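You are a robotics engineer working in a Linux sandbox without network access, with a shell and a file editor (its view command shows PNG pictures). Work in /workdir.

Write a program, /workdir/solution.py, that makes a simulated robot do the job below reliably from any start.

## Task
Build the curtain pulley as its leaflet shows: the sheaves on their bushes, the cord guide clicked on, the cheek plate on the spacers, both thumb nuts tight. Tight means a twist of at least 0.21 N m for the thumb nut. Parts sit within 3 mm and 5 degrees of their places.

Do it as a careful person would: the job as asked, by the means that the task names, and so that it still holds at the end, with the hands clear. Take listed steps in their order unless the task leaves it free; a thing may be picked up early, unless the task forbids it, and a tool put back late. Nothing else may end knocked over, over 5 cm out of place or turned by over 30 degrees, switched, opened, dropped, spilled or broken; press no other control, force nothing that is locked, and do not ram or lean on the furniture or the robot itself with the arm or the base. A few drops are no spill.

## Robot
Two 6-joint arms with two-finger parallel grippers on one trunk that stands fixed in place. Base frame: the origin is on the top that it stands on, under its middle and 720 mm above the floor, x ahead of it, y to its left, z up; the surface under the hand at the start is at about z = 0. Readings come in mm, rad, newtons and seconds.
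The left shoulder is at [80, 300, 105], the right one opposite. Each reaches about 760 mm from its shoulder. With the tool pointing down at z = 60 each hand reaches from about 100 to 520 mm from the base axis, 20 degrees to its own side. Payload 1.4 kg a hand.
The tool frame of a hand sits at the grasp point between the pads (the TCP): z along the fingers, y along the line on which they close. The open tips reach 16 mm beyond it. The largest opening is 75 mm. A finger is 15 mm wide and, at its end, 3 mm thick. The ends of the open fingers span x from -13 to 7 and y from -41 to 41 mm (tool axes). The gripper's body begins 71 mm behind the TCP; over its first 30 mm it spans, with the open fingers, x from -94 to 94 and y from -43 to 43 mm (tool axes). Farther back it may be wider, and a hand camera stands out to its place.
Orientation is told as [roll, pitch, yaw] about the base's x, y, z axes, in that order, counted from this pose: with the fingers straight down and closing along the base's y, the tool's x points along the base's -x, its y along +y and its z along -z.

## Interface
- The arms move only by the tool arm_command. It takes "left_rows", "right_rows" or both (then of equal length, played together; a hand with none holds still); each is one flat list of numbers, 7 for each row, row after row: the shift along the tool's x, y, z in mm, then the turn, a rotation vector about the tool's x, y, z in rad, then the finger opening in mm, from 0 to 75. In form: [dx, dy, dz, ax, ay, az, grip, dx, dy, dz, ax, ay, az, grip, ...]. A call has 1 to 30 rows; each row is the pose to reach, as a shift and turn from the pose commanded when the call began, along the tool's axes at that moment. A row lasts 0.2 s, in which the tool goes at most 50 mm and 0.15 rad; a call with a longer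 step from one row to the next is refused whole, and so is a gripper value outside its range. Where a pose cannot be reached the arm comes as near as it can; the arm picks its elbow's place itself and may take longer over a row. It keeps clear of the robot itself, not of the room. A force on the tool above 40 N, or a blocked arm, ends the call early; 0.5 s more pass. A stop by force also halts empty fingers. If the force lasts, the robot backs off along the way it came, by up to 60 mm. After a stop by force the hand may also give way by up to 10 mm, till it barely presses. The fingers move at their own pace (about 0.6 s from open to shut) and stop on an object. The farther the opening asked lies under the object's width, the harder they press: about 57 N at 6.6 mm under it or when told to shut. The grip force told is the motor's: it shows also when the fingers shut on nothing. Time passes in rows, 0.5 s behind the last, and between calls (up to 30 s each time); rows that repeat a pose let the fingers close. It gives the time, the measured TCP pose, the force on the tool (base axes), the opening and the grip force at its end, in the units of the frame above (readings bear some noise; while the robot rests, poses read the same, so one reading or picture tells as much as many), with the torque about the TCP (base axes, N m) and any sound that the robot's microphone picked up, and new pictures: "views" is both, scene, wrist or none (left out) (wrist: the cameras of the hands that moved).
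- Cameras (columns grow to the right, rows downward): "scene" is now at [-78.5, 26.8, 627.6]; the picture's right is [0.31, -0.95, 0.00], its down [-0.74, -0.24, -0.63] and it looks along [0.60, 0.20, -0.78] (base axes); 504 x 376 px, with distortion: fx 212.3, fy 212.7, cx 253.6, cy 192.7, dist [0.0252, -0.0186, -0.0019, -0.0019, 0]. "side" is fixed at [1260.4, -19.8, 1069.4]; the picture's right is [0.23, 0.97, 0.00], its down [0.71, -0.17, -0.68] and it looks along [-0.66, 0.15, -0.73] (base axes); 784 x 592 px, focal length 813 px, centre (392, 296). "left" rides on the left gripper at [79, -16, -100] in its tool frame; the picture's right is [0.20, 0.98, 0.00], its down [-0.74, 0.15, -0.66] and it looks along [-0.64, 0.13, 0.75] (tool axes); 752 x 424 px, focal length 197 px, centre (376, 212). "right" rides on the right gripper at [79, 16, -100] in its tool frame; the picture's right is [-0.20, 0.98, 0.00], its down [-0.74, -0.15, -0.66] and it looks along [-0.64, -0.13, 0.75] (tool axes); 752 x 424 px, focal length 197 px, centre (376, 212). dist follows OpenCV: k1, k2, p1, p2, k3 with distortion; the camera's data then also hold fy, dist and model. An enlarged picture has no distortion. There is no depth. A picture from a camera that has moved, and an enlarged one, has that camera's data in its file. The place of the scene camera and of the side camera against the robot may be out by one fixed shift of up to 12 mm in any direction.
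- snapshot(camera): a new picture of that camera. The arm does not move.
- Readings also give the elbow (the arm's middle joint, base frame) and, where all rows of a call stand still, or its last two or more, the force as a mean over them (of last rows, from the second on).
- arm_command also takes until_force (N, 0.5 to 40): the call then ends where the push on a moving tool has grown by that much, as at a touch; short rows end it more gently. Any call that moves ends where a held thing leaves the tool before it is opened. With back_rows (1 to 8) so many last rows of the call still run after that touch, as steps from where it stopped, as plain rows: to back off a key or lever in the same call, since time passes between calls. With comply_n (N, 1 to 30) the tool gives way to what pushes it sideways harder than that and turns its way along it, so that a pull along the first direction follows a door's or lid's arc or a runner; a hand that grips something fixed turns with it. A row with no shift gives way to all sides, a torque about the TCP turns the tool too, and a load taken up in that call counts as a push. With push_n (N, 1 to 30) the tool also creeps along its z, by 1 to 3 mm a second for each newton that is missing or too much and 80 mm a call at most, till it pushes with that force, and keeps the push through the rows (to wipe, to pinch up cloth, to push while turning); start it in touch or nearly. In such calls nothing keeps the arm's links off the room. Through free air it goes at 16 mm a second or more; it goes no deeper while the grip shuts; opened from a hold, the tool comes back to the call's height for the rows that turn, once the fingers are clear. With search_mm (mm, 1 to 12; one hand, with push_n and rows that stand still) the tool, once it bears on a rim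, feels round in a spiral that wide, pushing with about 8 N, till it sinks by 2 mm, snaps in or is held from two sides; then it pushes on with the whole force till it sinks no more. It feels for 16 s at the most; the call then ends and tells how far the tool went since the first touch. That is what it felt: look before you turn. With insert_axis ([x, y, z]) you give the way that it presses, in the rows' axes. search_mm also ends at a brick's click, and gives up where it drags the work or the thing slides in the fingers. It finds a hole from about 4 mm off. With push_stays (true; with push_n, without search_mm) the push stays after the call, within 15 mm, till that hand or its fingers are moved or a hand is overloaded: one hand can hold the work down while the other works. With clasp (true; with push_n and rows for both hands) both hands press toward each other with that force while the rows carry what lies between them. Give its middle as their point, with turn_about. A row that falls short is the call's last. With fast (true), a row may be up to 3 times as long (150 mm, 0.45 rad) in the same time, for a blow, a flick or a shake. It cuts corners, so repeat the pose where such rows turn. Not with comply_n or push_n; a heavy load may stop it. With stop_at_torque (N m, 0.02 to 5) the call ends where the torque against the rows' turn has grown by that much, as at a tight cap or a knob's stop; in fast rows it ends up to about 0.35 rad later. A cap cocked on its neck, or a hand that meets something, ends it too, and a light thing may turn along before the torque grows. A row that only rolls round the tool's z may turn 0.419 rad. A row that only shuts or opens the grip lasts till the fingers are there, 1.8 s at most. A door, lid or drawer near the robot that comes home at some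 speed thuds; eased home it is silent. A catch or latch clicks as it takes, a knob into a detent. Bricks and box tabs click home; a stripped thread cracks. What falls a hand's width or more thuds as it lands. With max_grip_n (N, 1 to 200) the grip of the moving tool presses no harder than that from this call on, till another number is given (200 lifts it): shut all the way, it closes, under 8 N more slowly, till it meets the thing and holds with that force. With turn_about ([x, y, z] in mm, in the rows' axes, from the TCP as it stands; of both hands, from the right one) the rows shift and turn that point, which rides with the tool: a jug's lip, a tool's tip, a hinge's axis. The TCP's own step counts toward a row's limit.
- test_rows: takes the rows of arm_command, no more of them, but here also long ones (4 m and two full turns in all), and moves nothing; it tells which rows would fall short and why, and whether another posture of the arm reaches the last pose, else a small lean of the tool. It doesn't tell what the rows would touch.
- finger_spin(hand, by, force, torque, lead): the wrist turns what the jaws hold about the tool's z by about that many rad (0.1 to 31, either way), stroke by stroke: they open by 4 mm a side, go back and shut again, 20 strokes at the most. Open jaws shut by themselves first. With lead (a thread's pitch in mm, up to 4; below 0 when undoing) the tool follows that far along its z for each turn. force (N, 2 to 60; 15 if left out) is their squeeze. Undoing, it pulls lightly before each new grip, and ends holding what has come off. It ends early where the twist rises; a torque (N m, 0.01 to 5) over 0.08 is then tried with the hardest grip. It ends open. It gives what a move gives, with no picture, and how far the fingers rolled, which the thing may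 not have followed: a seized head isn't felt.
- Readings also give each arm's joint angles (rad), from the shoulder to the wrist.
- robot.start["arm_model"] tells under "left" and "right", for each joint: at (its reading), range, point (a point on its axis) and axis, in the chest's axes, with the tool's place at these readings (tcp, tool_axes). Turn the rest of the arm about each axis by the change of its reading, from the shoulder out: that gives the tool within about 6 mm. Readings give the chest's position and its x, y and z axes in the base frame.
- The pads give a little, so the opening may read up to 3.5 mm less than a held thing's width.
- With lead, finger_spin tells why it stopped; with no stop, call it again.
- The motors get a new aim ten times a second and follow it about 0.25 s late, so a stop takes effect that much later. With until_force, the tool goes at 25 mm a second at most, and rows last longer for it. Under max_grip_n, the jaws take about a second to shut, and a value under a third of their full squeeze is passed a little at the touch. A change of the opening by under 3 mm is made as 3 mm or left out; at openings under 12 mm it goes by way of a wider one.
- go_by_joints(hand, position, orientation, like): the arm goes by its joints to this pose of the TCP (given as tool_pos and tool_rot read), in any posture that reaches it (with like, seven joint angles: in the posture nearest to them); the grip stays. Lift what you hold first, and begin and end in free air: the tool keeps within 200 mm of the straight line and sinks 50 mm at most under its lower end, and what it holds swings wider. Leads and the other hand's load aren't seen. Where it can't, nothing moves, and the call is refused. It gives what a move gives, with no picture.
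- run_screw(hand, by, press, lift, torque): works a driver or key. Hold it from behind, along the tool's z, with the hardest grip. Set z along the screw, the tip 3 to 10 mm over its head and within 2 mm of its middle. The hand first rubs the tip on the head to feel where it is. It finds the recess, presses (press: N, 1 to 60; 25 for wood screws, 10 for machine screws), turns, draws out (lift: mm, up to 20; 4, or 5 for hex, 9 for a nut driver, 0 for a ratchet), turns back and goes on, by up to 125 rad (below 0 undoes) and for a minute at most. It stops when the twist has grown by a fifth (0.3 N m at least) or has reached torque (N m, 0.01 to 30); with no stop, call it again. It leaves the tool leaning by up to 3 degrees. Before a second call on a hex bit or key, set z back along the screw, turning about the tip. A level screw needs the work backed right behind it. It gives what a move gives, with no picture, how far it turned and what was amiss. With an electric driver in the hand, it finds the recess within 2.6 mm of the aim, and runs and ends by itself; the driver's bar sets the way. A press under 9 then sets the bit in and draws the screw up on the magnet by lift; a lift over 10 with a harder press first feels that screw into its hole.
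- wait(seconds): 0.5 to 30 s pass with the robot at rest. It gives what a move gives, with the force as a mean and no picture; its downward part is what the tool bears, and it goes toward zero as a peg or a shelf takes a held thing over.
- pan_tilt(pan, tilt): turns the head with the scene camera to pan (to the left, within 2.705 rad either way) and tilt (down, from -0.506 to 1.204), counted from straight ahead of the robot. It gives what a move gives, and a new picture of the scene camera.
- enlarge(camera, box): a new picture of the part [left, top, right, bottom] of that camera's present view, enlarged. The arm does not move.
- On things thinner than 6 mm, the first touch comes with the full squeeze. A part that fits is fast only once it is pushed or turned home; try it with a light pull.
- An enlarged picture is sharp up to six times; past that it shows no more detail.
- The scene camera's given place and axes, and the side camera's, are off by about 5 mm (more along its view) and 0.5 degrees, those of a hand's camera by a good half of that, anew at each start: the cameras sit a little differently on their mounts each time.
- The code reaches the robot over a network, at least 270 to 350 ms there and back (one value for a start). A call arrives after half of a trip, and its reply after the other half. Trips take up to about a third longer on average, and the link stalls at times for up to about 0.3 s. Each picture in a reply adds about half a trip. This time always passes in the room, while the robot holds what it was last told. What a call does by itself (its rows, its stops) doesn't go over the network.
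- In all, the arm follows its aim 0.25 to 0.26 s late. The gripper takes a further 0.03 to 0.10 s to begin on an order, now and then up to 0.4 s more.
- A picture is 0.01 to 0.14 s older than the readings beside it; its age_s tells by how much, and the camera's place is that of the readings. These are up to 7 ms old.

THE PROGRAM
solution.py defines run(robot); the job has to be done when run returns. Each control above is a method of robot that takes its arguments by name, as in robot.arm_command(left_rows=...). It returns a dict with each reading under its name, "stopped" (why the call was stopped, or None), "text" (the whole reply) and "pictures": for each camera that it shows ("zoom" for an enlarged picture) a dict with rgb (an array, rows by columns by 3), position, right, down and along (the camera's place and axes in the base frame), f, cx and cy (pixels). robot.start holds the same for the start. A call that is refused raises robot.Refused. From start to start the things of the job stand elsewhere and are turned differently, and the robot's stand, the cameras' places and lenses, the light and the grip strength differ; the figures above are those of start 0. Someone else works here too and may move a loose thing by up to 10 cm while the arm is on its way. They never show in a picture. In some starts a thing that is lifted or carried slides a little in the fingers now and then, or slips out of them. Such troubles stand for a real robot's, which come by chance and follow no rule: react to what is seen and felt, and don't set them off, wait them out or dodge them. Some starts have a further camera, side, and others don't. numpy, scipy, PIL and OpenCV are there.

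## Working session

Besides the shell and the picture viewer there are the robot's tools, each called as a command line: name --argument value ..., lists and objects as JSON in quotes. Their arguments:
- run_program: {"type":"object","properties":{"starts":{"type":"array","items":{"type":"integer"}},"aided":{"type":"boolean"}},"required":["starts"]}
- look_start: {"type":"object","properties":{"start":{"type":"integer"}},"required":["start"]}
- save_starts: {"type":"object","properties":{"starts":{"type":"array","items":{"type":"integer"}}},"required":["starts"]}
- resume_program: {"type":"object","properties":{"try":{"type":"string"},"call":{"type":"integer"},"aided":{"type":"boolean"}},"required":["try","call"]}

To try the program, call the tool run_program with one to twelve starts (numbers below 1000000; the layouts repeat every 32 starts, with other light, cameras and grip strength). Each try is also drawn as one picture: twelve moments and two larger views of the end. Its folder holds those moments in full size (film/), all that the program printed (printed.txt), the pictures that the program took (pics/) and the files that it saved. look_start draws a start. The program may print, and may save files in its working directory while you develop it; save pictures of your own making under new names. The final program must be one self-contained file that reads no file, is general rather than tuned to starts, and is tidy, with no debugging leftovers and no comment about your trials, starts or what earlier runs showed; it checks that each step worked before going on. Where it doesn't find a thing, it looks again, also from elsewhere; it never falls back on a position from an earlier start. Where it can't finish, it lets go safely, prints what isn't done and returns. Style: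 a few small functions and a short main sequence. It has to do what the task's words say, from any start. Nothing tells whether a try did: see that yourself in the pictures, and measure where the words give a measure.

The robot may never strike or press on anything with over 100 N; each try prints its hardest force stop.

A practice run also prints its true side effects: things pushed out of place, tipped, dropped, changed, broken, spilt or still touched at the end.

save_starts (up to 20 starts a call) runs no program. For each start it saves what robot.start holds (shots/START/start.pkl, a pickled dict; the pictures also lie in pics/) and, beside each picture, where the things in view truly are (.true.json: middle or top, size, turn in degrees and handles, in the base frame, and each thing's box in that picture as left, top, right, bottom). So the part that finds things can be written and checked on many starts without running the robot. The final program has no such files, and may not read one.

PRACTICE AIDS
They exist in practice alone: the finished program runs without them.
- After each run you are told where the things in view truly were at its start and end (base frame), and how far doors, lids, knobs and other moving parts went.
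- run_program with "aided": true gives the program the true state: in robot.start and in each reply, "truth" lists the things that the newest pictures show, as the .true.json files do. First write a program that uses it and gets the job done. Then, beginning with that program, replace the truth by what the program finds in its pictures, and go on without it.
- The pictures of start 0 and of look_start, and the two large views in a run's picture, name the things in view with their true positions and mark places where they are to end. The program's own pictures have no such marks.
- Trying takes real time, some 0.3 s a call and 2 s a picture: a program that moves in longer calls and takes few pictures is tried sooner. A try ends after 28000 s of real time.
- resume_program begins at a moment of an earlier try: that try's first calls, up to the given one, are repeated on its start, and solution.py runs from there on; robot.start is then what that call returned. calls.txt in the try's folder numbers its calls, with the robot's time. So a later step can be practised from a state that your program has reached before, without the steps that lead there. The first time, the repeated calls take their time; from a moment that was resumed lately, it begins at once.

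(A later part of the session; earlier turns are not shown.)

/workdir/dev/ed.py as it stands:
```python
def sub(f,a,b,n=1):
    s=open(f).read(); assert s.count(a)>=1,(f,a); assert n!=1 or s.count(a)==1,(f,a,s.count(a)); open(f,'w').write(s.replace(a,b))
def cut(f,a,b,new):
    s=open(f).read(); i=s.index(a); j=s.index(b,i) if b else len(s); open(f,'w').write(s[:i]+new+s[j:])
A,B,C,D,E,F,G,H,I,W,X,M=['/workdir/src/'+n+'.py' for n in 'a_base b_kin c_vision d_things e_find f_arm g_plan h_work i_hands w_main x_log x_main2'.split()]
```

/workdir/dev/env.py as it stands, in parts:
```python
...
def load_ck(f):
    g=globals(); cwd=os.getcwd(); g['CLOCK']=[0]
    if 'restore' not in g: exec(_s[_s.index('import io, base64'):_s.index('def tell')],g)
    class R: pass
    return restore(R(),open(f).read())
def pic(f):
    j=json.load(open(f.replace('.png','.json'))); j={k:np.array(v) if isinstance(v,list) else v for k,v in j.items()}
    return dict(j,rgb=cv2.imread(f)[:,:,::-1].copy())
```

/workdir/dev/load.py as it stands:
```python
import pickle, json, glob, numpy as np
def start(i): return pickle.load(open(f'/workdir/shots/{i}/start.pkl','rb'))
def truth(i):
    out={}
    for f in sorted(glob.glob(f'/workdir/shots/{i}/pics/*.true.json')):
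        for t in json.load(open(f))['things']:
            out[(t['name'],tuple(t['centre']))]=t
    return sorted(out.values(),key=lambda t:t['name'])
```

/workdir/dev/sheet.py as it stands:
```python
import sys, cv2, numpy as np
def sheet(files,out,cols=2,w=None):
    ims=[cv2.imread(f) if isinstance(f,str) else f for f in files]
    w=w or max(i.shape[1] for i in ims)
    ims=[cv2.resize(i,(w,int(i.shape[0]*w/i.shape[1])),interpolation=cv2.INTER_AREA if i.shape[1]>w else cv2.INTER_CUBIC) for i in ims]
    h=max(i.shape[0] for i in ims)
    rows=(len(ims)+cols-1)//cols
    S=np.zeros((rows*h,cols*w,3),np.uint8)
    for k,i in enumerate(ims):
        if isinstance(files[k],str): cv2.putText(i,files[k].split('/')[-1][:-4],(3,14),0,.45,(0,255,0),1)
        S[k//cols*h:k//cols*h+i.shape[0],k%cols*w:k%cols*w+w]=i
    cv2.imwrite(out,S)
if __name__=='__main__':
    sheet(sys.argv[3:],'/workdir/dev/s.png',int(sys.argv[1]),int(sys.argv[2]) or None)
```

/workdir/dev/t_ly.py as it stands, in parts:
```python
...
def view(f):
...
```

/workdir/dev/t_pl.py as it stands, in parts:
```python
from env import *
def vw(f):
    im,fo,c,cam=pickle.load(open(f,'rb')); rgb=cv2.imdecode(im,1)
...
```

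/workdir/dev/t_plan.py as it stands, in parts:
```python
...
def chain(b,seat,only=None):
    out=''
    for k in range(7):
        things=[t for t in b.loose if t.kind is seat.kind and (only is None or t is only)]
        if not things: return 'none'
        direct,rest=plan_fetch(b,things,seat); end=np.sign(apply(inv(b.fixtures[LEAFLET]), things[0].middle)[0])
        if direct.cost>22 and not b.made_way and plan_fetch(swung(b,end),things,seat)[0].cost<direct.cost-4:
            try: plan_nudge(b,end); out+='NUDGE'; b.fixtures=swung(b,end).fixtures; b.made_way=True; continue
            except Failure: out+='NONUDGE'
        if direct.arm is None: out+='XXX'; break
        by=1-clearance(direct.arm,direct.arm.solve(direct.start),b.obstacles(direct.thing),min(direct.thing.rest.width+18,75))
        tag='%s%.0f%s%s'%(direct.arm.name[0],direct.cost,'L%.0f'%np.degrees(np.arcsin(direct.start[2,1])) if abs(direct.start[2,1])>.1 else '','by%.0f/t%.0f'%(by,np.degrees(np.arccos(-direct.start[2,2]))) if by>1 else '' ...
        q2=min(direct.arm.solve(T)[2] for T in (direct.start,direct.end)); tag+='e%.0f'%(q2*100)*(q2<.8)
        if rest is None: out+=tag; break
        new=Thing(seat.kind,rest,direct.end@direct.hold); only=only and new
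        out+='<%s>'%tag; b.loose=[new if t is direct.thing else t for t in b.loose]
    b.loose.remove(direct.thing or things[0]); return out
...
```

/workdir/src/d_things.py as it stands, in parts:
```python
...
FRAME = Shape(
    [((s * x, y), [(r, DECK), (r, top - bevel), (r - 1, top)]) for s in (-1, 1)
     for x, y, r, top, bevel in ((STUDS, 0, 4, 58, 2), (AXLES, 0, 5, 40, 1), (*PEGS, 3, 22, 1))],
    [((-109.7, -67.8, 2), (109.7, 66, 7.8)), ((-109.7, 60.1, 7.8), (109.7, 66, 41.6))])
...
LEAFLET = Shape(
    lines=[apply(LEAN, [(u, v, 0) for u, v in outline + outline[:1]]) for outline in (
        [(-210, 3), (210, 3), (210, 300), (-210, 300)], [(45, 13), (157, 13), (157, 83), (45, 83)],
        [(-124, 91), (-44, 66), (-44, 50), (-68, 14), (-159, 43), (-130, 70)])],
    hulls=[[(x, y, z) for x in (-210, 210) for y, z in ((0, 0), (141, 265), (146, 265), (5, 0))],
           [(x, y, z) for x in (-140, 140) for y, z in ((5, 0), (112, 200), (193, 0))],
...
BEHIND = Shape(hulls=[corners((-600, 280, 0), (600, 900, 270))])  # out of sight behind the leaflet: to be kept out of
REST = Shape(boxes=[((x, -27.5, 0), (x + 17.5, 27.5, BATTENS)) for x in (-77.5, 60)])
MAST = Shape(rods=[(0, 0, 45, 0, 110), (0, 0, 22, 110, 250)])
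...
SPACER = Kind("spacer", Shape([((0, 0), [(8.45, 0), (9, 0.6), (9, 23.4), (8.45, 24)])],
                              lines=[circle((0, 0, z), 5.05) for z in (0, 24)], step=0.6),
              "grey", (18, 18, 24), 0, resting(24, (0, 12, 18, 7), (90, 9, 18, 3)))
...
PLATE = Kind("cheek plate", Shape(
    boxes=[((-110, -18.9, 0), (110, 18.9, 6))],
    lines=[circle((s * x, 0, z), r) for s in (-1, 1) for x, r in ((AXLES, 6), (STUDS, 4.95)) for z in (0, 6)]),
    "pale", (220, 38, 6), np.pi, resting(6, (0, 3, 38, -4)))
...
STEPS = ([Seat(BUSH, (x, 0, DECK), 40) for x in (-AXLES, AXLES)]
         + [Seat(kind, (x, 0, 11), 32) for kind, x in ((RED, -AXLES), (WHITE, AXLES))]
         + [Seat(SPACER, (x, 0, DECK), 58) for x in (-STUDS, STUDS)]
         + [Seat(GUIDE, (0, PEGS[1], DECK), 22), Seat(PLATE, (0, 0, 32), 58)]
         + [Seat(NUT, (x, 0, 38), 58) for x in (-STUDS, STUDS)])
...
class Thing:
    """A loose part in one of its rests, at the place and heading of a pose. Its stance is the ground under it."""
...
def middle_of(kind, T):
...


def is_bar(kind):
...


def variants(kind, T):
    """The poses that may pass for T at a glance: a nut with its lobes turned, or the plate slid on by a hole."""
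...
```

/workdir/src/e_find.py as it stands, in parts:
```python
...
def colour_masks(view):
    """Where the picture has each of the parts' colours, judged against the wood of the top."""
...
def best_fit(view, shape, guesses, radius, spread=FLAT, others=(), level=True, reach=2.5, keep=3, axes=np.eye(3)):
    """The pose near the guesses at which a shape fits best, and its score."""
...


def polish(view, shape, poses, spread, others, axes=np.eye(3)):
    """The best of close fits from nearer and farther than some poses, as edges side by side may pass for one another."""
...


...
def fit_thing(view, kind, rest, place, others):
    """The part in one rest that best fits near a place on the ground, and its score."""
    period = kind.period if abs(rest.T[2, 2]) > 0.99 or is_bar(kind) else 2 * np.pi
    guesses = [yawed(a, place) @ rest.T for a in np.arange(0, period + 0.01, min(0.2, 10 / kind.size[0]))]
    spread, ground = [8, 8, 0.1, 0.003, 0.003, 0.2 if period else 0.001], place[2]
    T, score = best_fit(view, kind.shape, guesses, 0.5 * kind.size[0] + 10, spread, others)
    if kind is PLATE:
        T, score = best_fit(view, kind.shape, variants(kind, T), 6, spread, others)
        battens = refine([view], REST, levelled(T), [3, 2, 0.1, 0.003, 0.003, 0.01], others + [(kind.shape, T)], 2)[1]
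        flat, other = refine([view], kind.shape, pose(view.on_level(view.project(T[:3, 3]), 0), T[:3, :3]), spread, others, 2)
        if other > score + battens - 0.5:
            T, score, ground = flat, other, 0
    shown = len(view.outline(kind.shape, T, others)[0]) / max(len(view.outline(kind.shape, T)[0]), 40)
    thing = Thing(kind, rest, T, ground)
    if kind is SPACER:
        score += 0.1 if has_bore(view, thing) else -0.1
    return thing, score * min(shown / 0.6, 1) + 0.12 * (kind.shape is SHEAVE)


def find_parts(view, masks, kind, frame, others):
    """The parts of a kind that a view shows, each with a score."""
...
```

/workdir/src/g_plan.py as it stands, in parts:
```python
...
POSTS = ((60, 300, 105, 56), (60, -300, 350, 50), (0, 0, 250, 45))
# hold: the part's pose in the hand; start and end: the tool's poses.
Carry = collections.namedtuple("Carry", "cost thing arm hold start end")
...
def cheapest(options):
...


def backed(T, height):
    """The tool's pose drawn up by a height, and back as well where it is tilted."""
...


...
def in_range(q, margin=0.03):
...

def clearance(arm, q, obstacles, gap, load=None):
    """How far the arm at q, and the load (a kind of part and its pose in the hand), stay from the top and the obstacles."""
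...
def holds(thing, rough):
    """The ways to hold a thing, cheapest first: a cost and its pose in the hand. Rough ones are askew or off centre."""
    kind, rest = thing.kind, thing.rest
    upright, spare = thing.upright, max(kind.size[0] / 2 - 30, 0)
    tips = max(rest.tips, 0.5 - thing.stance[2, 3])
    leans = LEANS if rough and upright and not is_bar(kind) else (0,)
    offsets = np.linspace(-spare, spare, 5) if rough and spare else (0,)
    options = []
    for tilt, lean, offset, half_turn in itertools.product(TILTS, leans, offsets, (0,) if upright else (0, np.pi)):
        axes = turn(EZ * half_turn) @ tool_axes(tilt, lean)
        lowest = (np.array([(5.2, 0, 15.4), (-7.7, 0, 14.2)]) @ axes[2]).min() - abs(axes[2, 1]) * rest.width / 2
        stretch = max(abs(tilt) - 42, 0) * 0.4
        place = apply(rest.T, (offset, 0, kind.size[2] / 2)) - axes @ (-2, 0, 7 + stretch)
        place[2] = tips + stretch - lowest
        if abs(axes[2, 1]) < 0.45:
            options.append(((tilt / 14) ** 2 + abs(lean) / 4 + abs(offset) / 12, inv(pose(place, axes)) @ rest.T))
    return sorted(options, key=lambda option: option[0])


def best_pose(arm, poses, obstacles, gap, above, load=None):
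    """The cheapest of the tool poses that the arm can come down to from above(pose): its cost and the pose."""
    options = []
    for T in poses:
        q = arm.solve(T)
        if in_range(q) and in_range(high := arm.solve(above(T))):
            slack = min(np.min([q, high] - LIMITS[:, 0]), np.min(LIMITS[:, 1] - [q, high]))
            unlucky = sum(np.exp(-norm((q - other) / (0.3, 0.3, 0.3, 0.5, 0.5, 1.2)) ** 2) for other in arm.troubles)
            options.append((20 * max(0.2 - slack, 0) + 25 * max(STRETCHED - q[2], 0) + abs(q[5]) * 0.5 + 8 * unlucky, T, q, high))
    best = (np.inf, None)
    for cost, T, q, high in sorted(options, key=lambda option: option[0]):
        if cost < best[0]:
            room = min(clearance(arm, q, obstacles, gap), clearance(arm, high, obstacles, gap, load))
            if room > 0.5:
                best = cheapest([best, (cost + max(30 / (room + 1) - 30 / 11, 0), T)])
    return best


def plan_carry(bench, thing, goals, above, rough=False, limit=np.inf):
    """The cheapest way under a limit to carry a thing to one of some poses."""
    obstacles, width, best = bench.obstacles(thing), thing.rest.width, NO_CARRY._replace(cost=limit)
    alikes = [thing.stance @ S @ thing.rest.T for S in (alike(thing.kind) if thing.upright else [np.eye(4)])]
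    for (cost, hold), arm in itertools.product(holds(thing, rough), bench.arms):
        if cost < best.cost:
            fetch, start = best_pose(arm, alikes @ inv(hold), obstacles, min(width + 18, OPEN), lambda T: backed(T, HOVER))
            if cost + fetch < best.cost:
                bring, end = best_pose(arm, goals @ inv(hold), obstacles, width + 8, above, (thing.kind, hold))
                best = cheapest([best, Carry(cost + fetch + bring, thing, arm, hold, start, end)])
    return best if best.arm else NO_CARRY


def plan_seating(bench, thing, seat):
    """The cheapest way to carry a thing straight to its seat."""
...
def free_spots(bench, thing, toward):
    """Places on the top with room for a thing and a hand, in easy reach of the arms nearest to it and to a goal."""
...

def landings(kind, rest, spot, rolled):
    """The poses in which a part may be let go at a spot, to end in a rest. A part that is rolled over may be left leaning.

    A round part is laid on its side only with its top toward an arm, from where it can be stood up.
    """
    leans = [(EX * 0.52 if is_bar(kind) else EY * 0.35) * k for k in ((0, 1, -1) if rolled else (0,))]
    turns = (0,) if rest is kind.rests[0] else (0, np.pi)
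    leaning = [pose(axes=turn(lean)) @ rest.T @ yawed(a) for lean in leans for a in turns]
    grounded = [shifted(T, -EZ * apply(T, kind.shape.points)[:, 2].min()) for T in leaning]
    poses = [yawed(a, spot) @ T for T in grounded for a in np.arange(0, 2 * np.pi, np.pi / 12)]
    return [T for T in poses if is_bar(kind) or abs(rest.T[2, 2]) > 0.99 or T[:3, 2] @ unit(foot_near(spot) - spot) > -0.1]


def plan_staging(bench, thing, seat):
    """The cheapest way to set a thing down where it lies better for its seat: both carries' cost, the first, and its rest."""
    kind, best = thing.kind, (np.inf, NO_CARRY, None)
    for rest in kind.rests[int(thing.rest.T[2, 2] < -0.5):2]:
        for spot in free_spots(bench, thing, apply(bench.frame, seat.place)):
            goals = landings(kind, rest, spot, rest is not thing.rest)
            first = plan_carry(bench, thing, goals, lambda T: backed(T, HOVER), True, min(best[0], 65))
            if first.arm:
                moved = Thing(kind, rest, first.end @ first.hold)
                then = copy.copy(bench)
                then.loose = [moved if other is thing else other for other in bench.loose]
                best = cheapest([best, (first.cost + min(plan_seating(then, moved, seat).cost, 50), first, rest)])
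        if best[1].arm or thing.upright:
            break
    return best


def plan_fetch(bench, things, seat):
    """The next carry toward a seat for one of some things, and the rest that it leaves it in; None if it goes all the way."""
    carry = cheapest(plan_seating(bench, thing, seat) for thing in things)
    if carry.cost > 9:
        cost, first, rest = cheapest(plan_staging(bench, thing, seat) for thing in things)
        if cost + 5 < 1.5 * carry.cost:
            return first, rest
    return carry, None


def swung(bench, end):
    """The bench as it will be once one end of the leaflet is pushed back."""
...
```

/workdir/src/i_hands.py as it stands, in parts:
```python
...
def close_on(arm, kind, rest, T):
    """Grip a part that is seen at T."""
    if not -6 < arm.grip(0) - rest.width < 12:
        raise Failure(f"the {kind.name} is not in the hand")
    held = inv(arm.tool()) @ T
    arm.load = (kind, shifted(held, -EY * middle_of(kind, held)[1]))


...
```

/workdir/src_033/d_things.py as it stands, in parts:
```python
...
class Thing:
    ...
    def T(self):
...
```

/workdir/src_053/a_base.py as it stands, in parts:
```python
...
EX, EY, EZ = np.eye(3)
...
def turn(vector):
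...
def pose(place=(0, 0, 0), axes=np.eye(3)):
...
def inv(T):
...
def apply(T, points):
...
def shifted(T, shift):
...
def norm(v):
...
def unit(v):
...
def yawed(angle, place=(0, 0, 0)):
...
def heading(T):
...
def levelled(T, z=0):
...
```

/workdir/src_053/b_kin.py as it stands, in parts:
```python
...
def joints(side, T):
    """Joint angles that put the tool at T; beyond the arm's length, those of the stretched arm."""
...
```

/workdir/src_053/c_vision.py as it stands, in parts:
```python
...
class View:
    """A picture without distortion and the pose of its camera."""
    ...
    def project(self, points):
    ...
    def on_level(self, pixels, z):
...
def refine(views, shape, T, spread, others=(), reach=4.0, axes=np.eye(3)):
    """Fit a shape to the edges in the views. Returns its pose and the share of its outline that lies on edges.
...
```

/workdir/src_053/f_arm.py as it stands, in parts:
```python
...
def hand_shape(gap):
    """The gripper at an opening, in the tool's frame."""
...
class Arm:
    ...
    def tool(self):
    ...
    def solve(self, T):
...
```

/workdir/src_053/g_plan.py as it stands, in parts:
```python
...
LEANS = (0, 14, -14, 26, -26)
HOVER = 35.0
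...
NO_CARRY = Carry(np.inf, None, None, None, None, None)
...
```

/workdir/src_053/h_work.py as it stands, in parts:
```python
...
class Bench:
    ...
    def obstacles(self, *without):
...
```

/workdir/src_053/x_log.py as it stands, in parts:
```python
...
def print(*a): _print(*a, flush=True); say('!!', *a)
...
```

```bash
cd /workdir/dev; python3 - <<'EOF'
from ed import *
cut(E,'''        T, score = best_fit(view, kind.shape, variants(kind, T), 6, spread, others)''','''        if other > score''','''        flat = pose(view.on_level(view.project(T[:3, 3]), 0), T[:3, :3])
        (T, score), (flat, other) = (best_fit(view, kind.shape, variants(kind, G), 15, spread, others, keep=5) for G in (T, flat))
        battens = refine([view], REST, levelled(T), [3, 2, 0.1, 0.003, 0.003, 0.01], others + [(kind.shape, T)], 2)[1]
''')
sub('t_plan.py',"*(q2<.8)","*int(q2<.8)")
EOF
python3 t_pl.py
cat > t_pl2.py <<'EOF'
from t_pl import *
import re,time
for d in sorted(glob.glob('/workdir/runs/05[124]_*/'))[int(sys.argv[1])::2]:
    l=[x for x in open(d+'trace.txt') if ' found ' in x][0]; m=re.search(r"'pla', 0, (-?\d+), (-?\d+), (\d+)",l)
    b=load_ck(sorted(glob.glob(d+'ck_*'))[0]); v=vw(d+'view001.pkl'); t0=time.time()
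    found=sorted(find_parts(v,colour_masks(v),PLATE,b.frame,[(s,T) for s,T in b.obstacles() if s in (LEAFLET,FRAME,MAST)]),key=lambda f:-f[1])
    print(d.split('/')[-2],m and m.groups(),[(*map(int,t.middle),round(s,2)) for t,s in found],'%.0f'%(time.time()-t0),flush=True)
EOF
(python3 t_pl2.py 0 > /tmp/a.txt 2>&1 &  python3 t_pl2.py 1 > /tmp/b.txt 2>&1; wait); cat /tmp/a.txt /tmp/b.txt
```

```text
054_start131/view245.pkl [(array([166., 131.,   3.]), 84, 0.75), (array([597., 388.,  19.]), 34, 0.85)]
054_start131/view284.pkl []
054_start131/view287.pkl []
052_start67/view227.pkl [(array([176., 154.,   3.]), 85, 0.73)]
054_start99/view221.pkl [(array([156., 174.,   3.]), 83, 0.74), (array([155., 171.,   3.]), 83, 0.74)]
051_start32 ('676', '249', '19') [(676, 249, 19, 0.96)] 9
051_start43 ('328', '334', '19') [(328, 334, 19, 0.93)] 9
051_start46 ('470', '139', '19') [(470, 139, 19, 0.99), (470, 139, 19, 0.99)] 10
051_start50 ('387', '179', '19') [(387, 179, 19, 0.97)] 9
051_start52 ('367', '293', '19') [(367, 293, 19, 0.99)] 9
051_start55 ('405', '174', '19') [(405, 174, 19, 0.97)] 9
052_start33 ('462', '238', '19') [(462, 238, 19, 0.98), (462, 238, 19, 0.98)] 9
052_start59 ('468', '263', '19') [(468, 263, 19, 0.99), (468, 263, 19, 0.99)] 9
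052_start62 ('430', '258', '19') [(430, 258, 19, 0.99), (430, 258, 19, 0.99)] 9
052_start72 ('450', '286', '19') [(450, 286, 19, 0.96)] 10
052_start85 ('490', '230', '19') [(489, 229, 19, 0.98), (490, 230, 19, 0.98)] 10
052_start93 ('521', '315', '19') [(521, 315, 19, 0.97)] 9
054_start105 ('594', '300', '19') [(594, 300, 19, 0.89), (594, 300, 19, 0.88), (594, 300, 19, 0.88)] 11
054_start131 ('718', '-51', '19') [(718, -51, 19, 0.96)] 10
054_start169 ('609', '308', '19') [(609, 308, 19, 0.94)] 10
054_start64 ('669', '252', '19') [(669, 252, 19, 0.98), (669, 252, 19, 0.97)] 10
054_start86 ('620', '344', '19') [(620, 344, 19, 0.98)] 9
051_start42 ('478', '326', '19') [(478, 326, 19, 0.97)] 9
051_start44 ('650', '302', '19') [(650, 302, 19, 1.0)] 9
051_start49 ('595', '282', '19') [(595, 282, 19, 0.96)] 10
051_start51 ('508', '235', '19') [(508, 235, 19, 0.97)] 10
051_start53 ('501', '249', '19') [(501, 249, 19, 0.99), (501, 249, 19, 0.98)] 10
051_start56 ('456', '264', '19') [(456, 264, 19, 0.97)] 9
052_start57 ('369', '95', '19') [(369, 95, 19, 0.99)] 10
052_start60 ('594', '275', '19') [(594, 275, 19, 0.97)] 10
052_start67 ('717', '-67', '19') [(717, -67, 19, 0.91)] 9
052_start79 ('452', '412', '19') [(452, 412, 19, 0.96), (452, 412, 19, 0.96)] 10
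052_start90 ('565', '268', '19') [(565, 268, 19, 0.97)] 10
052_start95 ('589', '216', '19') [(589, 216, 19, 0.9), (589, 216, 19, 0.87), (589, 216, 19, 0.86)] 11
054_start127 ('579', '222', '19') [(579, 221, 19, 0.88), (579, 222, 19, 0.84), (579, 222, 19, 0.83)] 11
054_start137 ('616', '301', '19') [(616, 301, 19, 0.9), (616, 301, 19, 0.9)] 10
054_start259 ('713', '-65', '19') [(713, -66, 19, 0.92), (713, -65, 19, 0.89)] 10
054_start73 ('611', '305', '19') [(611, 305, 19, 0.96)] 10
054_start99 ('711', '-44', '19') [(711, -44, 19, 0.96)] 9
```

View /workdir/dev/s.png

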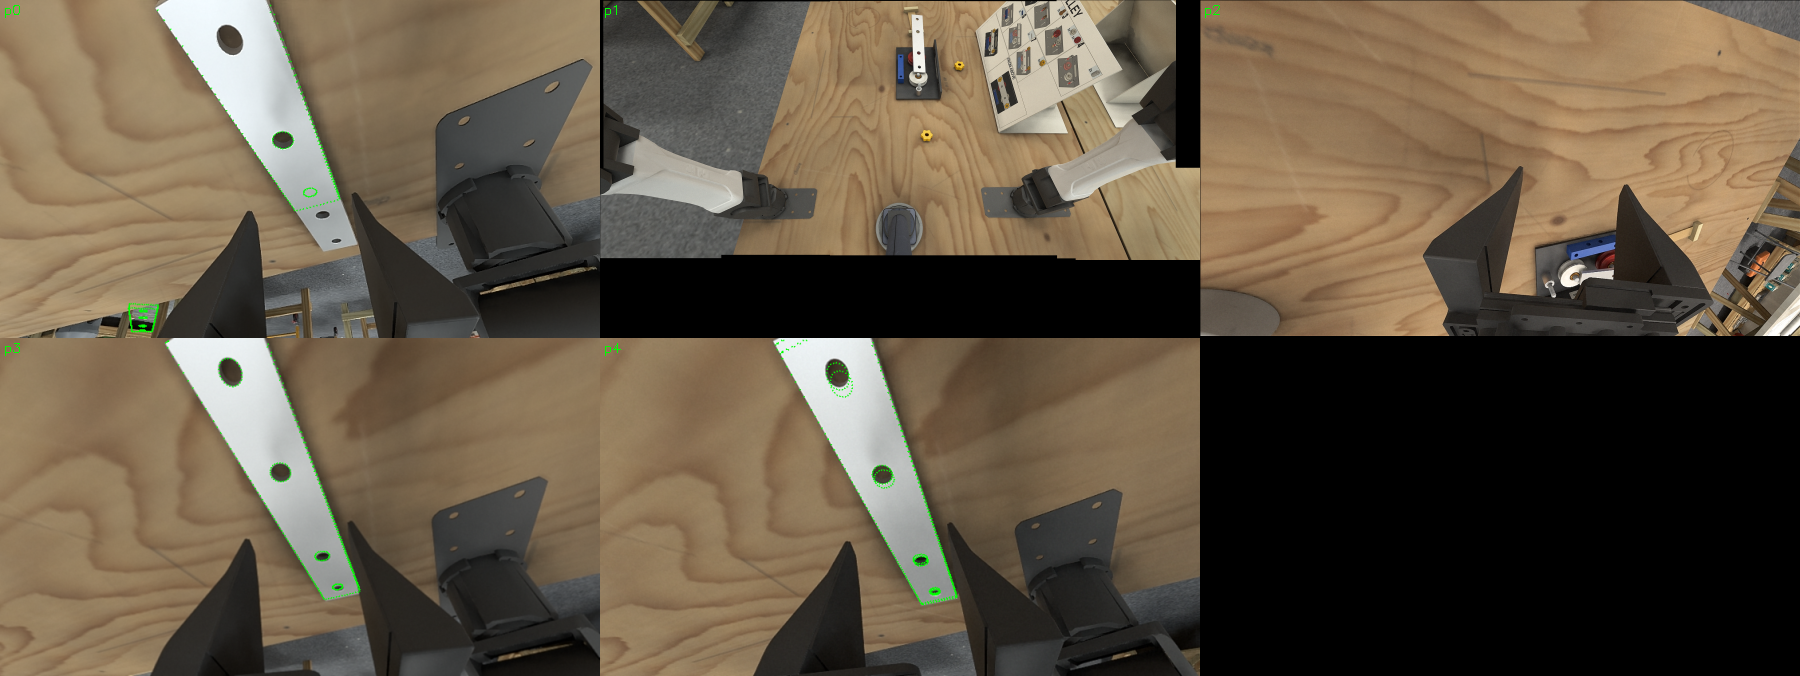

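```bash
cd /workdir/dev; awk '$2>1005 && $2<1040' ../runs/054_start131/calls.txt | grep enlarge; ls ../runs/054_start131/pics | grep -c png; ls ../runs/054_start131/pics | grep -E '^(56|57)' | head -20
```

```text
571 1013.2 s enlarge
572 1014.0 s enlarge
575 1022.3 s enlarge
584 1036.1 s enlarge
600
560_zoom.json
560_zoom.png
565_zoom.json
565_zoom.png
566_zoom.json
566_zoom.png
571_zoom.json
571_zoom.png
572_zoom.json
572_zoom.png
574_zoom.json
574_zoom.png
575_zoom.json
575_zoom.png
577_zoom.json
577_zoom.png
578_zoom.json
578_zoom.png
```

```bash
cd /workdir/dev; cat > t_pl3.py <<'EOF'
from env import *
b=load_ck('/workdir/runs/054_start131/ck_547_cheekplate.txt'); arm=b.arms[0]
import itertools
for f in sorted(glob.glob('/workdir/runs/054_start131/pics/5[67]?_zoom.png')):
    v=View(pic(f)); reading=v.told@inv(arm.told_mount); tool=arm.chain(joints(arm.side,reading))[-1]; v.camera=tool@arm.mount
    if norm(tool[:2,3]-(166,113))>20: continue
    others=[(hand_shape(56.),tool)]; guess=yawed(np.radians(84),(166,131,0)); spread=[4,4,4,.008,.008,.1]
    for G in ([guess],variants(PLATE,guess)):
        T,s=best_fit(v,PLATE.shape,G,14,spread,others,level=False); T,s=polish(v,PLATE.shape,[T],spread,others); print(f[-12:],len(G),T[:3,3],round(s,2))
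EOF
python3 t_pl3.py; (python3 t_plan.py 3 31 0 1 2 4 5 6 7 8 10 11 12 13 14 15 > /tmp/a.txt 2>&1 &  python3 t_plan.py 9 16 17 18 19 20 21 22 23 24 25 26 27 28 29 30 > /tmp/b.txt 2>&1; wait); cat /tmp/a.txt /tmp/b.txt
```

```text
3 r3 <l8L-26e79>r1 r5 l5 r5 NUDGE<r23L8e69>r2 <r1>r3 XXX r7 [r13/35] r4 [r25/0] t16
31 l1 r3 <r4>l4 l4 l1 l1 <r1>l1 l5 l4 [l25/0] <l16L-21>l3 [r25/0] t16
0 l1 l3 <l5>l4 l6 l2 l3 <r1>l1 <l15e74>l1 l4 [l25/0] l3 [l25/0] t8
1 r1 r1 r4 l5 l2 l3 <r1>r1 l1 l4 [l25/0] r4 [r25/0] t3
2 l1 l1 l4 l4 l1 l2 <l3>l1 l7 l4 [l25/0] l4 [r25/0] t5
4 r1 r1 r4 r4 l2 l3 <r3>r1 l2 l4 [l25/0] r4 [r25/0] t4
5 r1 l5 r4 r5 l2 l3 <r3>r1 l3 l4 [l25/0] r3 [r25/0] t4
6 l1 l1 l4 l4 l1 l2 <l1>l1 l5 l3 [l25/0] l3 [l25/0] t4
7 r1 r1 r4 l5 l2 l3 <r2>r1 l2 l4 [l25/0] r3 [r25/0] t5
8 r1 r3 l4 l6 l2 r7 <r1>r1 l2 l4 [l25/0] r3 [r25/0] t4
10 l1 r3 r5 r4 l1 l2 <l3e79>l0 l1 l3 [l25/0] r4 [r25/0] t4
11 r1 r1 r4 r4 l2 l2 <r6>r0 l1 l3 [l25/0] r3 [r25/0] t5
12 l1 l7 l7 l4 l2 l2 <r1>l1 l8e78 l4 [l25/0] l3 [l25/0] t4
13 l1 l4 l5 l4 l1 l1 <l5>l1 l2 l3 [l25/0] l3 [l25/0] t5
14 r1 r1 r4 l7 l2 r3 <r3>r1 l5 l4 [r25/0] r4 [r25/0] t4
15 l1 l1 <r2e78>l4 l4 l1 l1 <l4>l1 l1 l3 [l25/0] l4 [l25/0] t6
9 l1 l1 l6 l4 l2 NUDGE<l25L-15>l1 <l1>l1 <l10e78>l1 l4 [l25/0] l4 [l25/0] t14
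16 l1 r1 l4 l4 l1 l2 <l23>l1 l5 l4 [l25/0] r4 [r25/0] t9
17 l1 l1 l4 l4 l1 l1 <l2>l1 l3 l3 [l25/0] l4 [l25/0] t5
18 r1 r1 r4 l5 l2 r3 <r1>r1 l1 r4 [r25/0] r7 [r25/0] t4
19 r1 r1 r4 l5 l2 r2 <r1>r1 l1 l4 [l25/0] r5 [r25/0] t4
20 l1 r1 r4 l5 l2 l3 <r1>r1 l1 l4 [l25/0] r3 [r25/0] t4
21 l1 l1 l4 l4 l1 l1 <r3>l1 l2 l3 [l25/0] <r5>r3 [r25/0] t12
22 l1 l1 l7 l4 l2 <l15L-9>l1 <l1>l1 l9e73 l4 [l25/0] l4 [l25/0] t7
23 r1 r1 r4 r4 r2 r2 <r1>r1 l5 l4 [r25/0] r3 [r25/0] t4
24 r1 r1 r4 r4 l2 l3 <r3>r0 l2 l4 [l25/0] r3 [r25/0] t4
25 r1 r1 r4 r4 r2 r6 <r1>r1 r4 l4 [r25/0] r3 [r25/0] t4
26 l1 none l5 l4 l1 l2 <l2>l1 l5 l4 [l25/0] l5 [l25/0] t5
27 l1 r1 r4 l5 l2 l6 <r1>r0 l1 l4 [l25/0] r3 [r25/0] t4
28 l1 l4 <r0>l4 l4 l2 l6 <l1>l1 l5 l4 [l25/0] l4 [l25/0] t6
29 l1 r3 l4 l4 l2 l2 <r5>l1 l3 l3 [l25/0] l3 [r25/0] t6
30 l1 r3 r4 l5 l2 l3 <r4>r1 l1 l4 [l25/0] r3 [r25/0] t4
```

```bash
cd /workdir; grep -l "" runs/05[124]_*/trace.txt | while read f; do awk -v f=$f '/ plan /{p=$0} /set_down  (left|right)/{getline; if ($2=="fit") { split(p,a," "); if (a[5]!~/^t(0|10|20|28|35|42|48|53|56)$/) print f, a[3],a[4],a[5], $3,$4,$5,$6 } }' $f; done; python3 dev/sheet.py 3 600 runs/054_start131/f06[89]*.jpg runs/054_start131/f071*.jpg runs/054_start131/f19[013]*.jpg
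```

```text
runs/052_start67/trace.txt r 24 t54 spacer [181] 0.44 [-0.4
runs/052_start67/trace.txt r 20 t44 cheek plate [224] 0.33
runs/054_start131/trace.txt l 7 t26 bush [69] 0.47 [-2.18
runs/054_start131/trace.txt r 16 t50 spacer [191] 0.43 [
runs/054_start131/trace.txt r 20 t44 cheek plate [242] 0.39
runs/054_start99/trace.txt l 7 t26 bush [65] 0.40 [
runs/054_start99/trace.txt r 16 t50 spacer [165] 0.49 [-1.42
runs/054_start99/trace.txt r 19 t44 cheek plate [218] 0.30
```

View /workdir/dev/s.png

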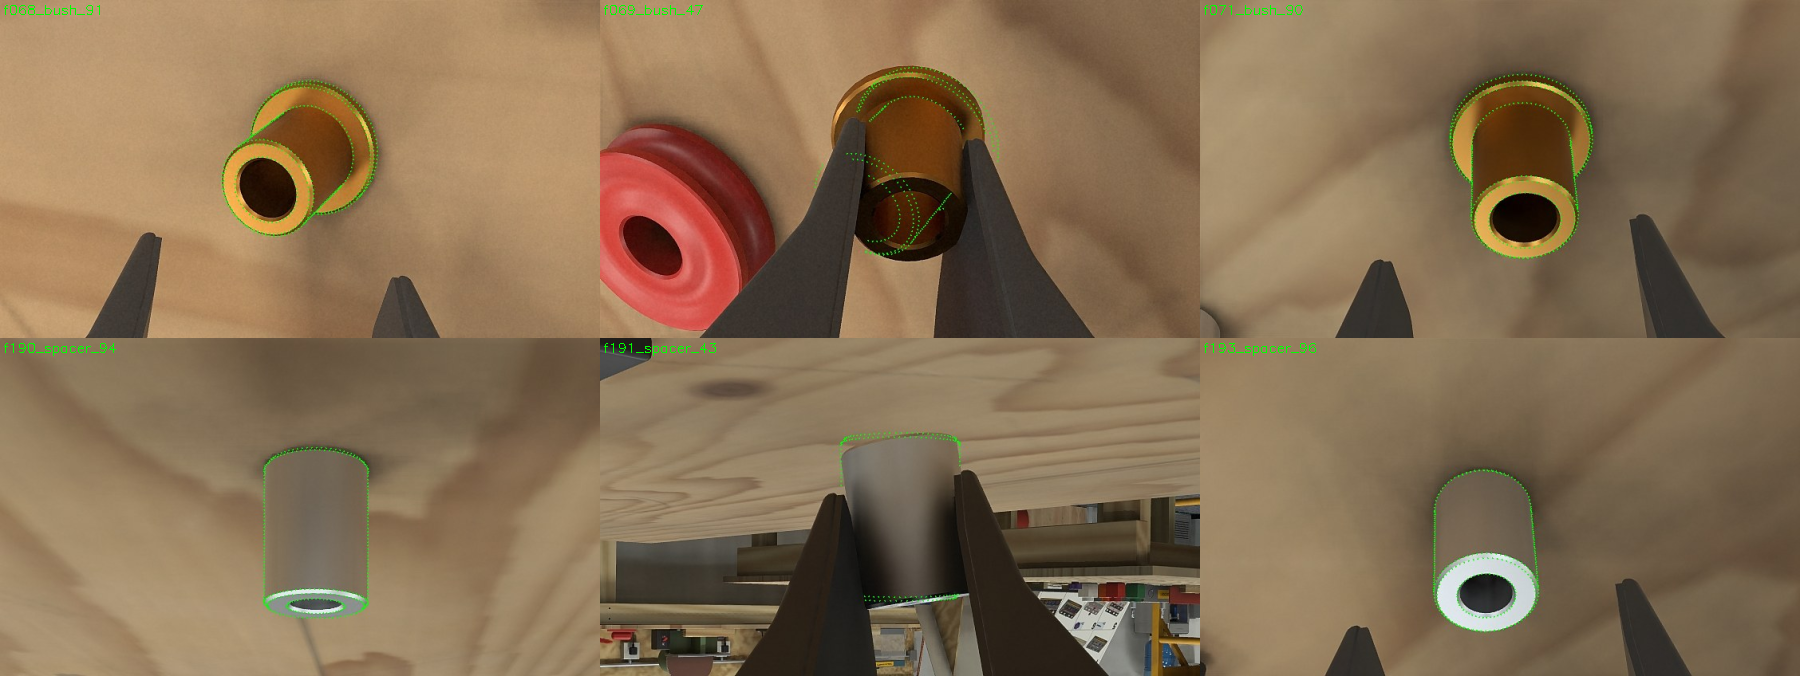

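```bash
cd /workdir/dev; python3 - <<'EOF'
from ed import *
sub(G,"leans = LEANS if rough and upright and not is_bar(kind) else (0,)","leans = LEANS if rough and upright and (is_bar(kind) or rest.width < kind.size[2]) else (0,)")
sub(G,'''def best_pose(''','''def squared(kind, hold):
    """A part's pose in the hand once the pads have turned its sides flat to them and centred it."""
    axes = hold[:3, :3].T
    side = max(axes, key=lambda axis: abs(axis[1])) if is_bar(kind) else unit(EY - axes[2] * axes[2, 1])
    flat = pose(axes=turn(np.cross(side, EY) * np.sign(side[1]))) @ hold
    return shifted(flat, -EY * middle_of(kind, flat)[1])


def best_pose(''')
sub(G,'''                bring, end = best_pose(arm, goals @ inv(hold), obstacles, width + 8, above, (thing.kind, hold))''',
'''                held = squared(thing.kind, hold)
                bring, end = best_pose(arm, goals @ inv(held), obstacles, width + 8, above, (thing.kind, held))''')
sub(G,"moved = Thing(kind, rest, first.end @ first.hold)","moved = Thing(kind, rest, first.end @ squared(kind, first.hold))")
sub(G,"# hold: the part's pose in the hand; start","# hold: the part's pose in the open hand; start")
sub(I,'''    held = inv(arm.tool()) @ T
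    arm.load = (kind, shifted(held, -EY * middle_of(kind, held)[1]))''','''    arm.load = (kind, squared(kind, inv(arm.tool()) @ T))''')
sub('t_plan.py',"direct.end@direct.hold","direct.end@squared(seat.kind,direct.hold)")
EOF
(python3 t_plan.py 3 31 0 16  > /tmp/a.txt 2>&1 &  python3 t_plan.py 9 22 21 12 28 > /tmp/b.txt 2>&1; wait); cat /tmp/a.txt /tmp/b.txt
cat > t_ck.py <<'EOF'
from t_plan import *
for f in sys.argv[1:]:
    b=load_ck(f); out=[]; t0=time.time()
    for seat in STEPS[len(b.seated):]:
        out.append(chain(b,seat)); b.seated.append(seat)
    print(f.split('/')[-2],' '.join(out),'t%.0f'%(time.time()-t0),flush=True)
EOF
F() { for s in "$@"; do ls ../runs/$s/ck_* | head -1; done; }
(python3 t_ck.py $(F 054_start{73,105,137,169,127} 052_start95) > /tmp/a.txt 2>&1 & python3 t_ck.py $(F 054_start{99,131,259,64,86} 052_start67) > /tmp/b.txt 2>&1; wait); cat /tmp/a.txt /tmp/b.txt
```

```text
3 r3 <l8L-26e79>r1 r5 l5 r5 NUDGE<r24L8e69>r2 <r1>r3 <r21L10>r2 r7 [r13/35] r4 [r25/0] t16
31 l1 r3 <r4>l4 l4 l1 l1 <r1>l1 l5 l4 [l25/0] <l16e69>l3 [r25/0] t10
0 l1 l3 <l5>l4 l6 l2 l3 <r1>l1 <l10L-11>l1 l4 [l25/0] l3 [l25/0] t7
16 l1 r1 l4 l4 l1 l2 <l23>l1 l5 l4 [l25/0] r4 [r25/0] t9
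9 l1 l1 l6 l4 l2 NUDGE<l28L-8e60>l1 <l1>l1 <l6L14>l1 l4 [l25/0] l4 [l25/0] t15
22 l1 l1 l7 l4 l2 <l15L-9>l1 <l1>l1 <l6L-13>l1 l4 [l25/0] l4 [l25/0] t7
21 l1 l1 l4 l4 l1 l1 <r3>l1 l2 l3 [l25/0] <r5>r3 [r25/0] t11
12 l1 l7 l7 l4 l2 l2 <r1>l1 l8e78 l4 [l25/0] l3 [l25/0] t4
28 l1 l4 <r0>l4 l4 l2 l6 <l1>l1 l5 l4 [l25/0] l4 [l25/0] t6
054_start73 l2 l8 l4 l2 XXX <l1>l1 <l7L14>l1 l4 l5 t7
054_start105 l2 <r4>l4 l4 l2 XXX <l1>l1 <l7L14>l1 l4 l4 t10
054_start137 l1 l6 l4 l2 XXX <l1>l1 <l7L14>l1 l4 l4 t7
054_start169 l2 l8 l4 l2 XXX <l1>l1 <l7L14>l1 l5 l5 t7
054_start127 r3 <r7>l4 l4 l1 l1 <r2>l1 l5 l4 l18 t10
052_start95 r2 <r4>l4 l4 l1 l1 <r2>l1 l5 l4 l18 t9
054_start99 l10 r5 l5 r5 NUDGE<r18e77>r2 <r1>r3 <r26L10e47>r2 r7 r4 t15
054_start131 l10 r5 l5 r5 NUDGE<r19e79>r2 <r1>r3 <r27L10e44>r2 r7 r4 t15
054_start259 l10 r5 l5 r5 NUDGE<r17e80>r2 <r1>r3 <r26L10e45>r2 r7 r4 t16
054_start64 r3 l9 l4 l1 l2 <r1>l3 <l9L-24>l1 l3 r4 t3
054_start86 l1 l7e74 l4 l2 <l14e70>l1 <l1>l1 l7 l4 l4 t5
052_start67 l10 r5 l5 r5 NUDGE<r18e79>r2 <r1>r3 <r27L10e43>r2 r7 r4 t15
```

```bash
cd /workdir/dev; cat > t_9.py <<'EOF'
from t_plan import *
for s in (73,105,137,169):
    b=load_ck(sorted(glob.glob('/workdir/runs/054_start%d/ck_*spacer*'%s))[-1]); seat=STEPS[len(b.seated)]
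    t=[t for t in b.loose if t.kind is SPACER][0]; arm=b.arms[1]
    print(s,'spacer',t.middle,'in leaflet',apply(inv(b.fixtures[LEAFLET]),t.middle),'leaflet',b.fixtures[LEAFLET][:2,3],np.degrees(heading(b.fixtures[LEAFLET])),'frame',b.frame[:2,3],np.degrees(heading(b.frame)),'foot',arm.errors[6:9],arm.errors[:6])
    end=np.sign(apply(inv(b.fixtures[LEAFLET]), t.middle)[0])
    none=copy.copy(b); none.fixtures={k:v for k,v in b.fixtures.items() if k not in (LEAFLET,BEHIND)}
    noplate=copy.copy(swung(b,end)); noplate.loose=[x for x in b.loose if x.kind is not PLATE]; noplate.fixtures={k:v for k,v in noplate.fixtures.items() if k is not REST}
    for name,bb in (('asis',b),('swung',swung(b,end)),('no leaflet',none),('swung, no plate',noplate)):
        goals=landings(SPACER,SPACER.rests[0],np.array([300,400,0.]),False)
        c=plan_carry(bb,t,goals,lambda T:backed(T,HOVER),True,200)
        if c.arm: print('  ',name,c.arm.name,round(c.cost,1),'tilt %.0f lean %.0f'%(np.degrees(np.arccos(-c.start[2,2])),np.degrees(np.arcsin(c.start[2,1]))),c.arm.solve(c.start),'room %.1f'%clearance(c.arm,c.arm.solve(c.start),bb.obstacles(t),36))
        else: print('  ',name,None)
EOF
python3 t_9.py; cp ../runs/054_start73/f001_survey.jpg /tmp/x.jpg; python3 sheet.py 1 1400 /tmp/x.jpg
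```

```text
73 spacer [744.138 161.401  12.   ] in leaflet [-249.373   65.632   12.   ] leaflet [522.904  28.924] -134.34140717744953 frame [373.554 151.836] -135.18112635819878 foot [-22.714   9.932   2.185] [ 0.009  0.001  0.001 -0.091  0.049 -0.037]
   asis None
   swung None
   no leaflet None
   swung, no plate None
105 spacer [731.354 155.047  12.   ] in leaflet [-245.781   67.543   12.   ] leaflet [512.594  24.227] -133.75433255985368 frame [360.14  146.242] -134.98005901442116 foot [-35.036   5.552  -0.087] [ 0.007  0.007 -0.007 -0.084  0.049 -0.046]
   asis None
   swung None
   no leaflet None
   swung, no plate None
137 spacer [755.542 157.223  12.   ] in leaflet [-249.694   69.72    12.   ] leaflet [532.364  25.316] -133.81441256152223 frame [381.54  147.311] -134.92563148134008 foot [-15.312   5.491   1.747] [ 0.011  0.004 -0.004 -0.088  0.049 -0.044]
   asis None
   swung None
   no leaflet None
   swung, no plate None
169 spacer [743.465 164.192  12.   ] in leaflet [-251.008   67.905   12.   ] leaflet [520.362  30.622] -133.9537876287999 frame [371.096 152.342] -134.67693261877852 foot [-24.835  10.038   1.849] [ 0.012  0.003 -0.    -0.089  0.051 -0.046]
   asis None
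   swung None
   no leaflet None
   swung, no plate None
```

View /workdir/dev/s.png

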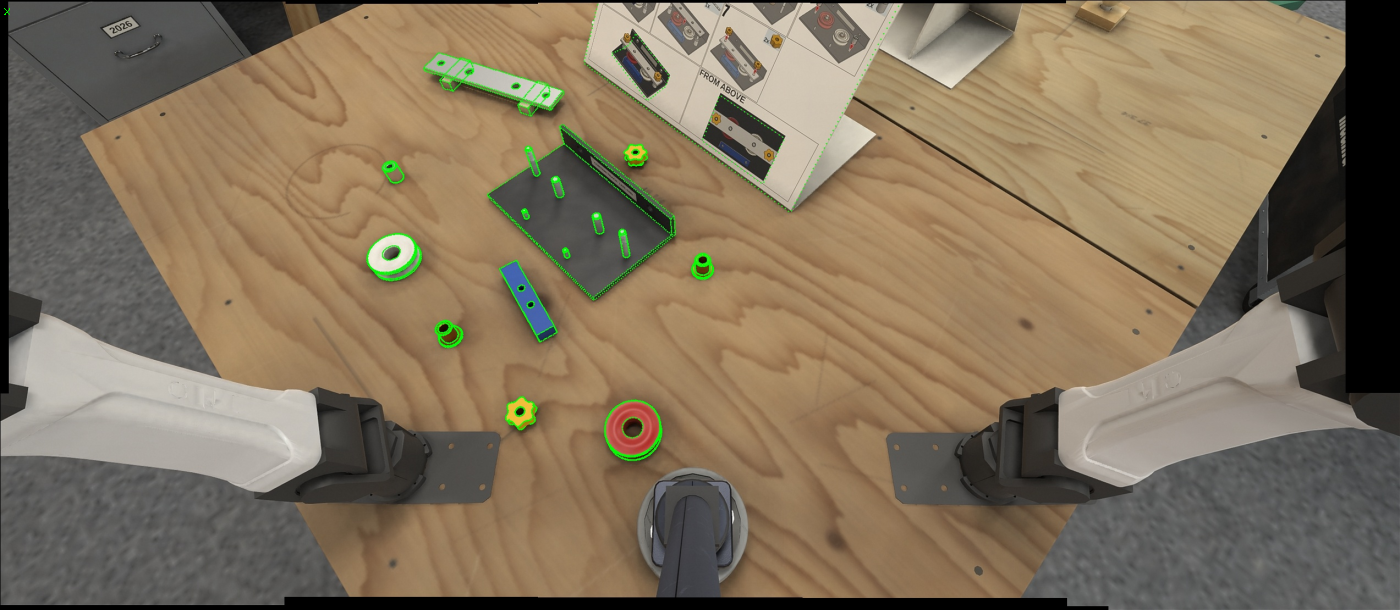

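```bash
cd /workdir/dev; cat > t_9.py <<'EOF'
from t_plan import *
import itertools
for s in (73,105):
    b=load_ck(sorted(glob.glob('/workdir/runs/054_start%d/ck_*spacer*'%s))[-1]); seat=STEPS[len(b.seated)]
    t=[t for t in b.loose if t.kind is SPACER][0]; arm=b.arms[1]
    end=np.sign(apply(inv(b.fixtures[LEAFLET]), t.middle)[0])
    none=copy.copy(b); none.fixtures={k:v for k,v in b.fixtures.items() if k not in (LEAFLET,BEHIND)}
    sw=swung(b,end)
    alikes=[t.stance@S@t.rest.T for S in [yawed(a) for a in np.arange(0,6.28,np.pi/36)]]
    globals()['TILTS']=(42,48,53,56,60,64); globals()['LEANS']=(0,14,-14,26,-26)
    for (cost,hold),(tl,ln) in zip(holds(t,True),itertools.repeat((0,0))):
        rows=[]
        for T in alikes@inv(hold):
            q=arm.solve(T)
            if in_range(q): rows.append((q[2],clearance(arm,q,[],36),clearance(arm,q,none.obstacles(t),36),clearance(arm,q,sw.obstacles(t),36),clearance(arm,q,b.obstacles(t),36),q[4],T))
        if rows:
            r=max(rows,key=lambda r:r[0]); r2=max(rows,key=lambda r:r[3]); T=r[-1]
            print(s,'cost %.0f tilt %.0f lean %.0f'%(cost,np.degrees(np.arccos(-T[2,2])),np.degrees(np.arcsin(T[2,1]))),len(rows),'best q2',np.round(r[:6],2),'best room',np.round(r2[:6],2))
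EOF
python3 t_9.py
```

```text
73 cost 22 tilt 60 lean 14 6 best q2 [  0.58  -7.3   -7.3   -7.3  -13.63  -0.01] best room [ 0.55 -7.3  -7.3  -7.3  -9.3  -0.11]
73 cost 22 tilt 60 lean -14 6 best q2 [  0.57   0.55   0.55   0.55 -12.58  -0.15] best room [  0.53   0.55   0.55   0.55 -12.53   0.04]
105 cost 22 tilt 60 lean 14 6 best q2 [  0.55  -7.3   -7.3   -7.3  -12.44  -0.02] best room [ 0.38 -7.3  -7.3  -7.3  -8.08  0.26]
105 cost 22 tilt 60 lean -14 6 best q2 [  0.54   0.55   0.55   0.55 -11.81  -0.15] best room [  0.38   0.55   0.55   0.55 -13.79  -0.33]
```

```bash
cd /workdir/dev; python3 - <<'EOF'
from ed import *
cut(G,"def landings(","    turns = ",'''def landings(kind, rest, spot, askew):
    """The poses in which a part may be let go at a spot, to end in a rest; with askew, also leaning ones.

    A round part is laid on its side only with its top toward an arm, from where it can be stood up.
    """
    leans = [(EX * 0.52 if is_bar(kind) else EY * 0.35) * k for k in ((0, 1, -1) if askew else (0,))]
''')
cut(G,"def plan_staging(","def plan_fetch(",'''def plan_staging(bench, thing, seat):
    """The cheapest way to set a thing down where it lies better for its seat: both carries' cost, the first, and its rest."""
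    kind, best = thing.kind, (np.inf, NO_CARRY, None)
    upright, lying, inverted = [(0, False), (0, True)], [(0, True), (1, False)], [(1, True)]
    for number, askew in (upright, lying, inverted)[round(1 - thing.rest.T[2, 2])]:
        rest = kind.rests[number]
        for spot in free_spots(bench, thing, apply(bench.frame, seat.place)):
            goals = landings(kind, rest, spot, askew)
            first = plan_carry(bench, thing, goals, lambda T: backed(T, HOVER), True, min(best[0], 65))
            if first.arm:
                moved = Thing(kind, rest, first.end @ squared(kind, first.hold))
                then = copy.copy(bench)
                then.loose = [moved if other is thing else other for other in bench.loose]
                best = cheapest([best, (first.cost + min(plan_seating(then, moved, seat).cost, 50), first, rest)])
        if best[1].arm:
            break
    return best


''')
EOF
F() { for s in "$@"; do ls ../runs/$s/ck_* | head -1; done; }
(python3 t_ck.py $(F 054_start{73,105}) > /tmp/a.txt 2>&1 & python3 t_ck.py $(F 054_start{137,169}) > /tmp/b.txt 2>&1; wait); cat /tmp/a.txt /tmp/b.txt; grep -h "make_way" -B1 -A12 ../runs/054_start73/trace.txt | head -30 | cut -c1-200; python3 -c "
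from load import truth
print([(t['name'],t['centre']) for t in truth(9) if 'spacer' in t['name'] or 'frame' in t['name']])"
```

```text
054_start73 l2 l8 l4 l2 NUDGE<l46L-14e53>r1 <l1>l1 <l7L14>l1 l4 l5 t17
054_start105 l2 <r4>l4 l4 l2 NUDGE<l47L-14e49>r1 <l1>l1 <l7L14>l1 l4 l4 t21
054_start137 l1 l6 l4 l2 NUDGE<l52L-14e38>r2 <l1>l1 <l7L14>l1 l4 l4 t17
054_start169 l2 l8 l4 l2 NUDGE<l49L-14e46>r1 <l1>l1 <l7L14>l1 l5 l5 t18
 600.8 CHECKPOINT 350 spacer
 600.8 make_way  -1.0
 609.3    grip 7.0 59.9
 617.4    STOPPED stopped in row 2 (left hand): the arm was blocked; the commanded pose 
 617.4    move [615.8 136.2  34. ] off [ 14.9 -10.3  18.3] [-2.8 -3.9 -1.4] F [ 1.5 -1.2  0.3] gap 7.3
 619.2    STOPPED stopped in row 4 (left hand): the force on the tool changed by as much
 619.2    move [660.8  92.2  34. ] off [-30.3  31.   18.7] [ 0.2 -0.8  0.2] F [-0.8  0.7 -1.3] gap 7.3
 620.6    move [587.8 136.2  69. ] off [  8.8   2.5 -15.8] [-0.8 -0.9  0. ] F [11.1 -1.5  0.1] gap 7.0
 624.2    STOPPED stopped in row 13 (left hand): the held thing left the tool; the comma
 624.2 !! Trouble: the left arm was stopped: stopped in row 13 (left hand): the held thing left the tool; the commanded pose is now the measured one.
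 630.2 survey 
 670.2 found [('spa', 0, 741, 158, 12), ('nut', 0, 490, 38, 9), ('nut', 0, 108, 180, 9), ('pla', 0, 568, 401, 19), ('gui', 1, 243, 195, 9)] frame [538.26 267.74] leaflet [621.63 -83.12] -144.3 MISSING
 670.2   survey ->  cpu 38
 670.2 tune  right
[('pulley frame', [374.0, 149.0, 29.0]), ('spacer sleeve', [438.0, 406.0, 12.0]), ('spacer sleeve', [744.0, 159.0, 12.0])]
```

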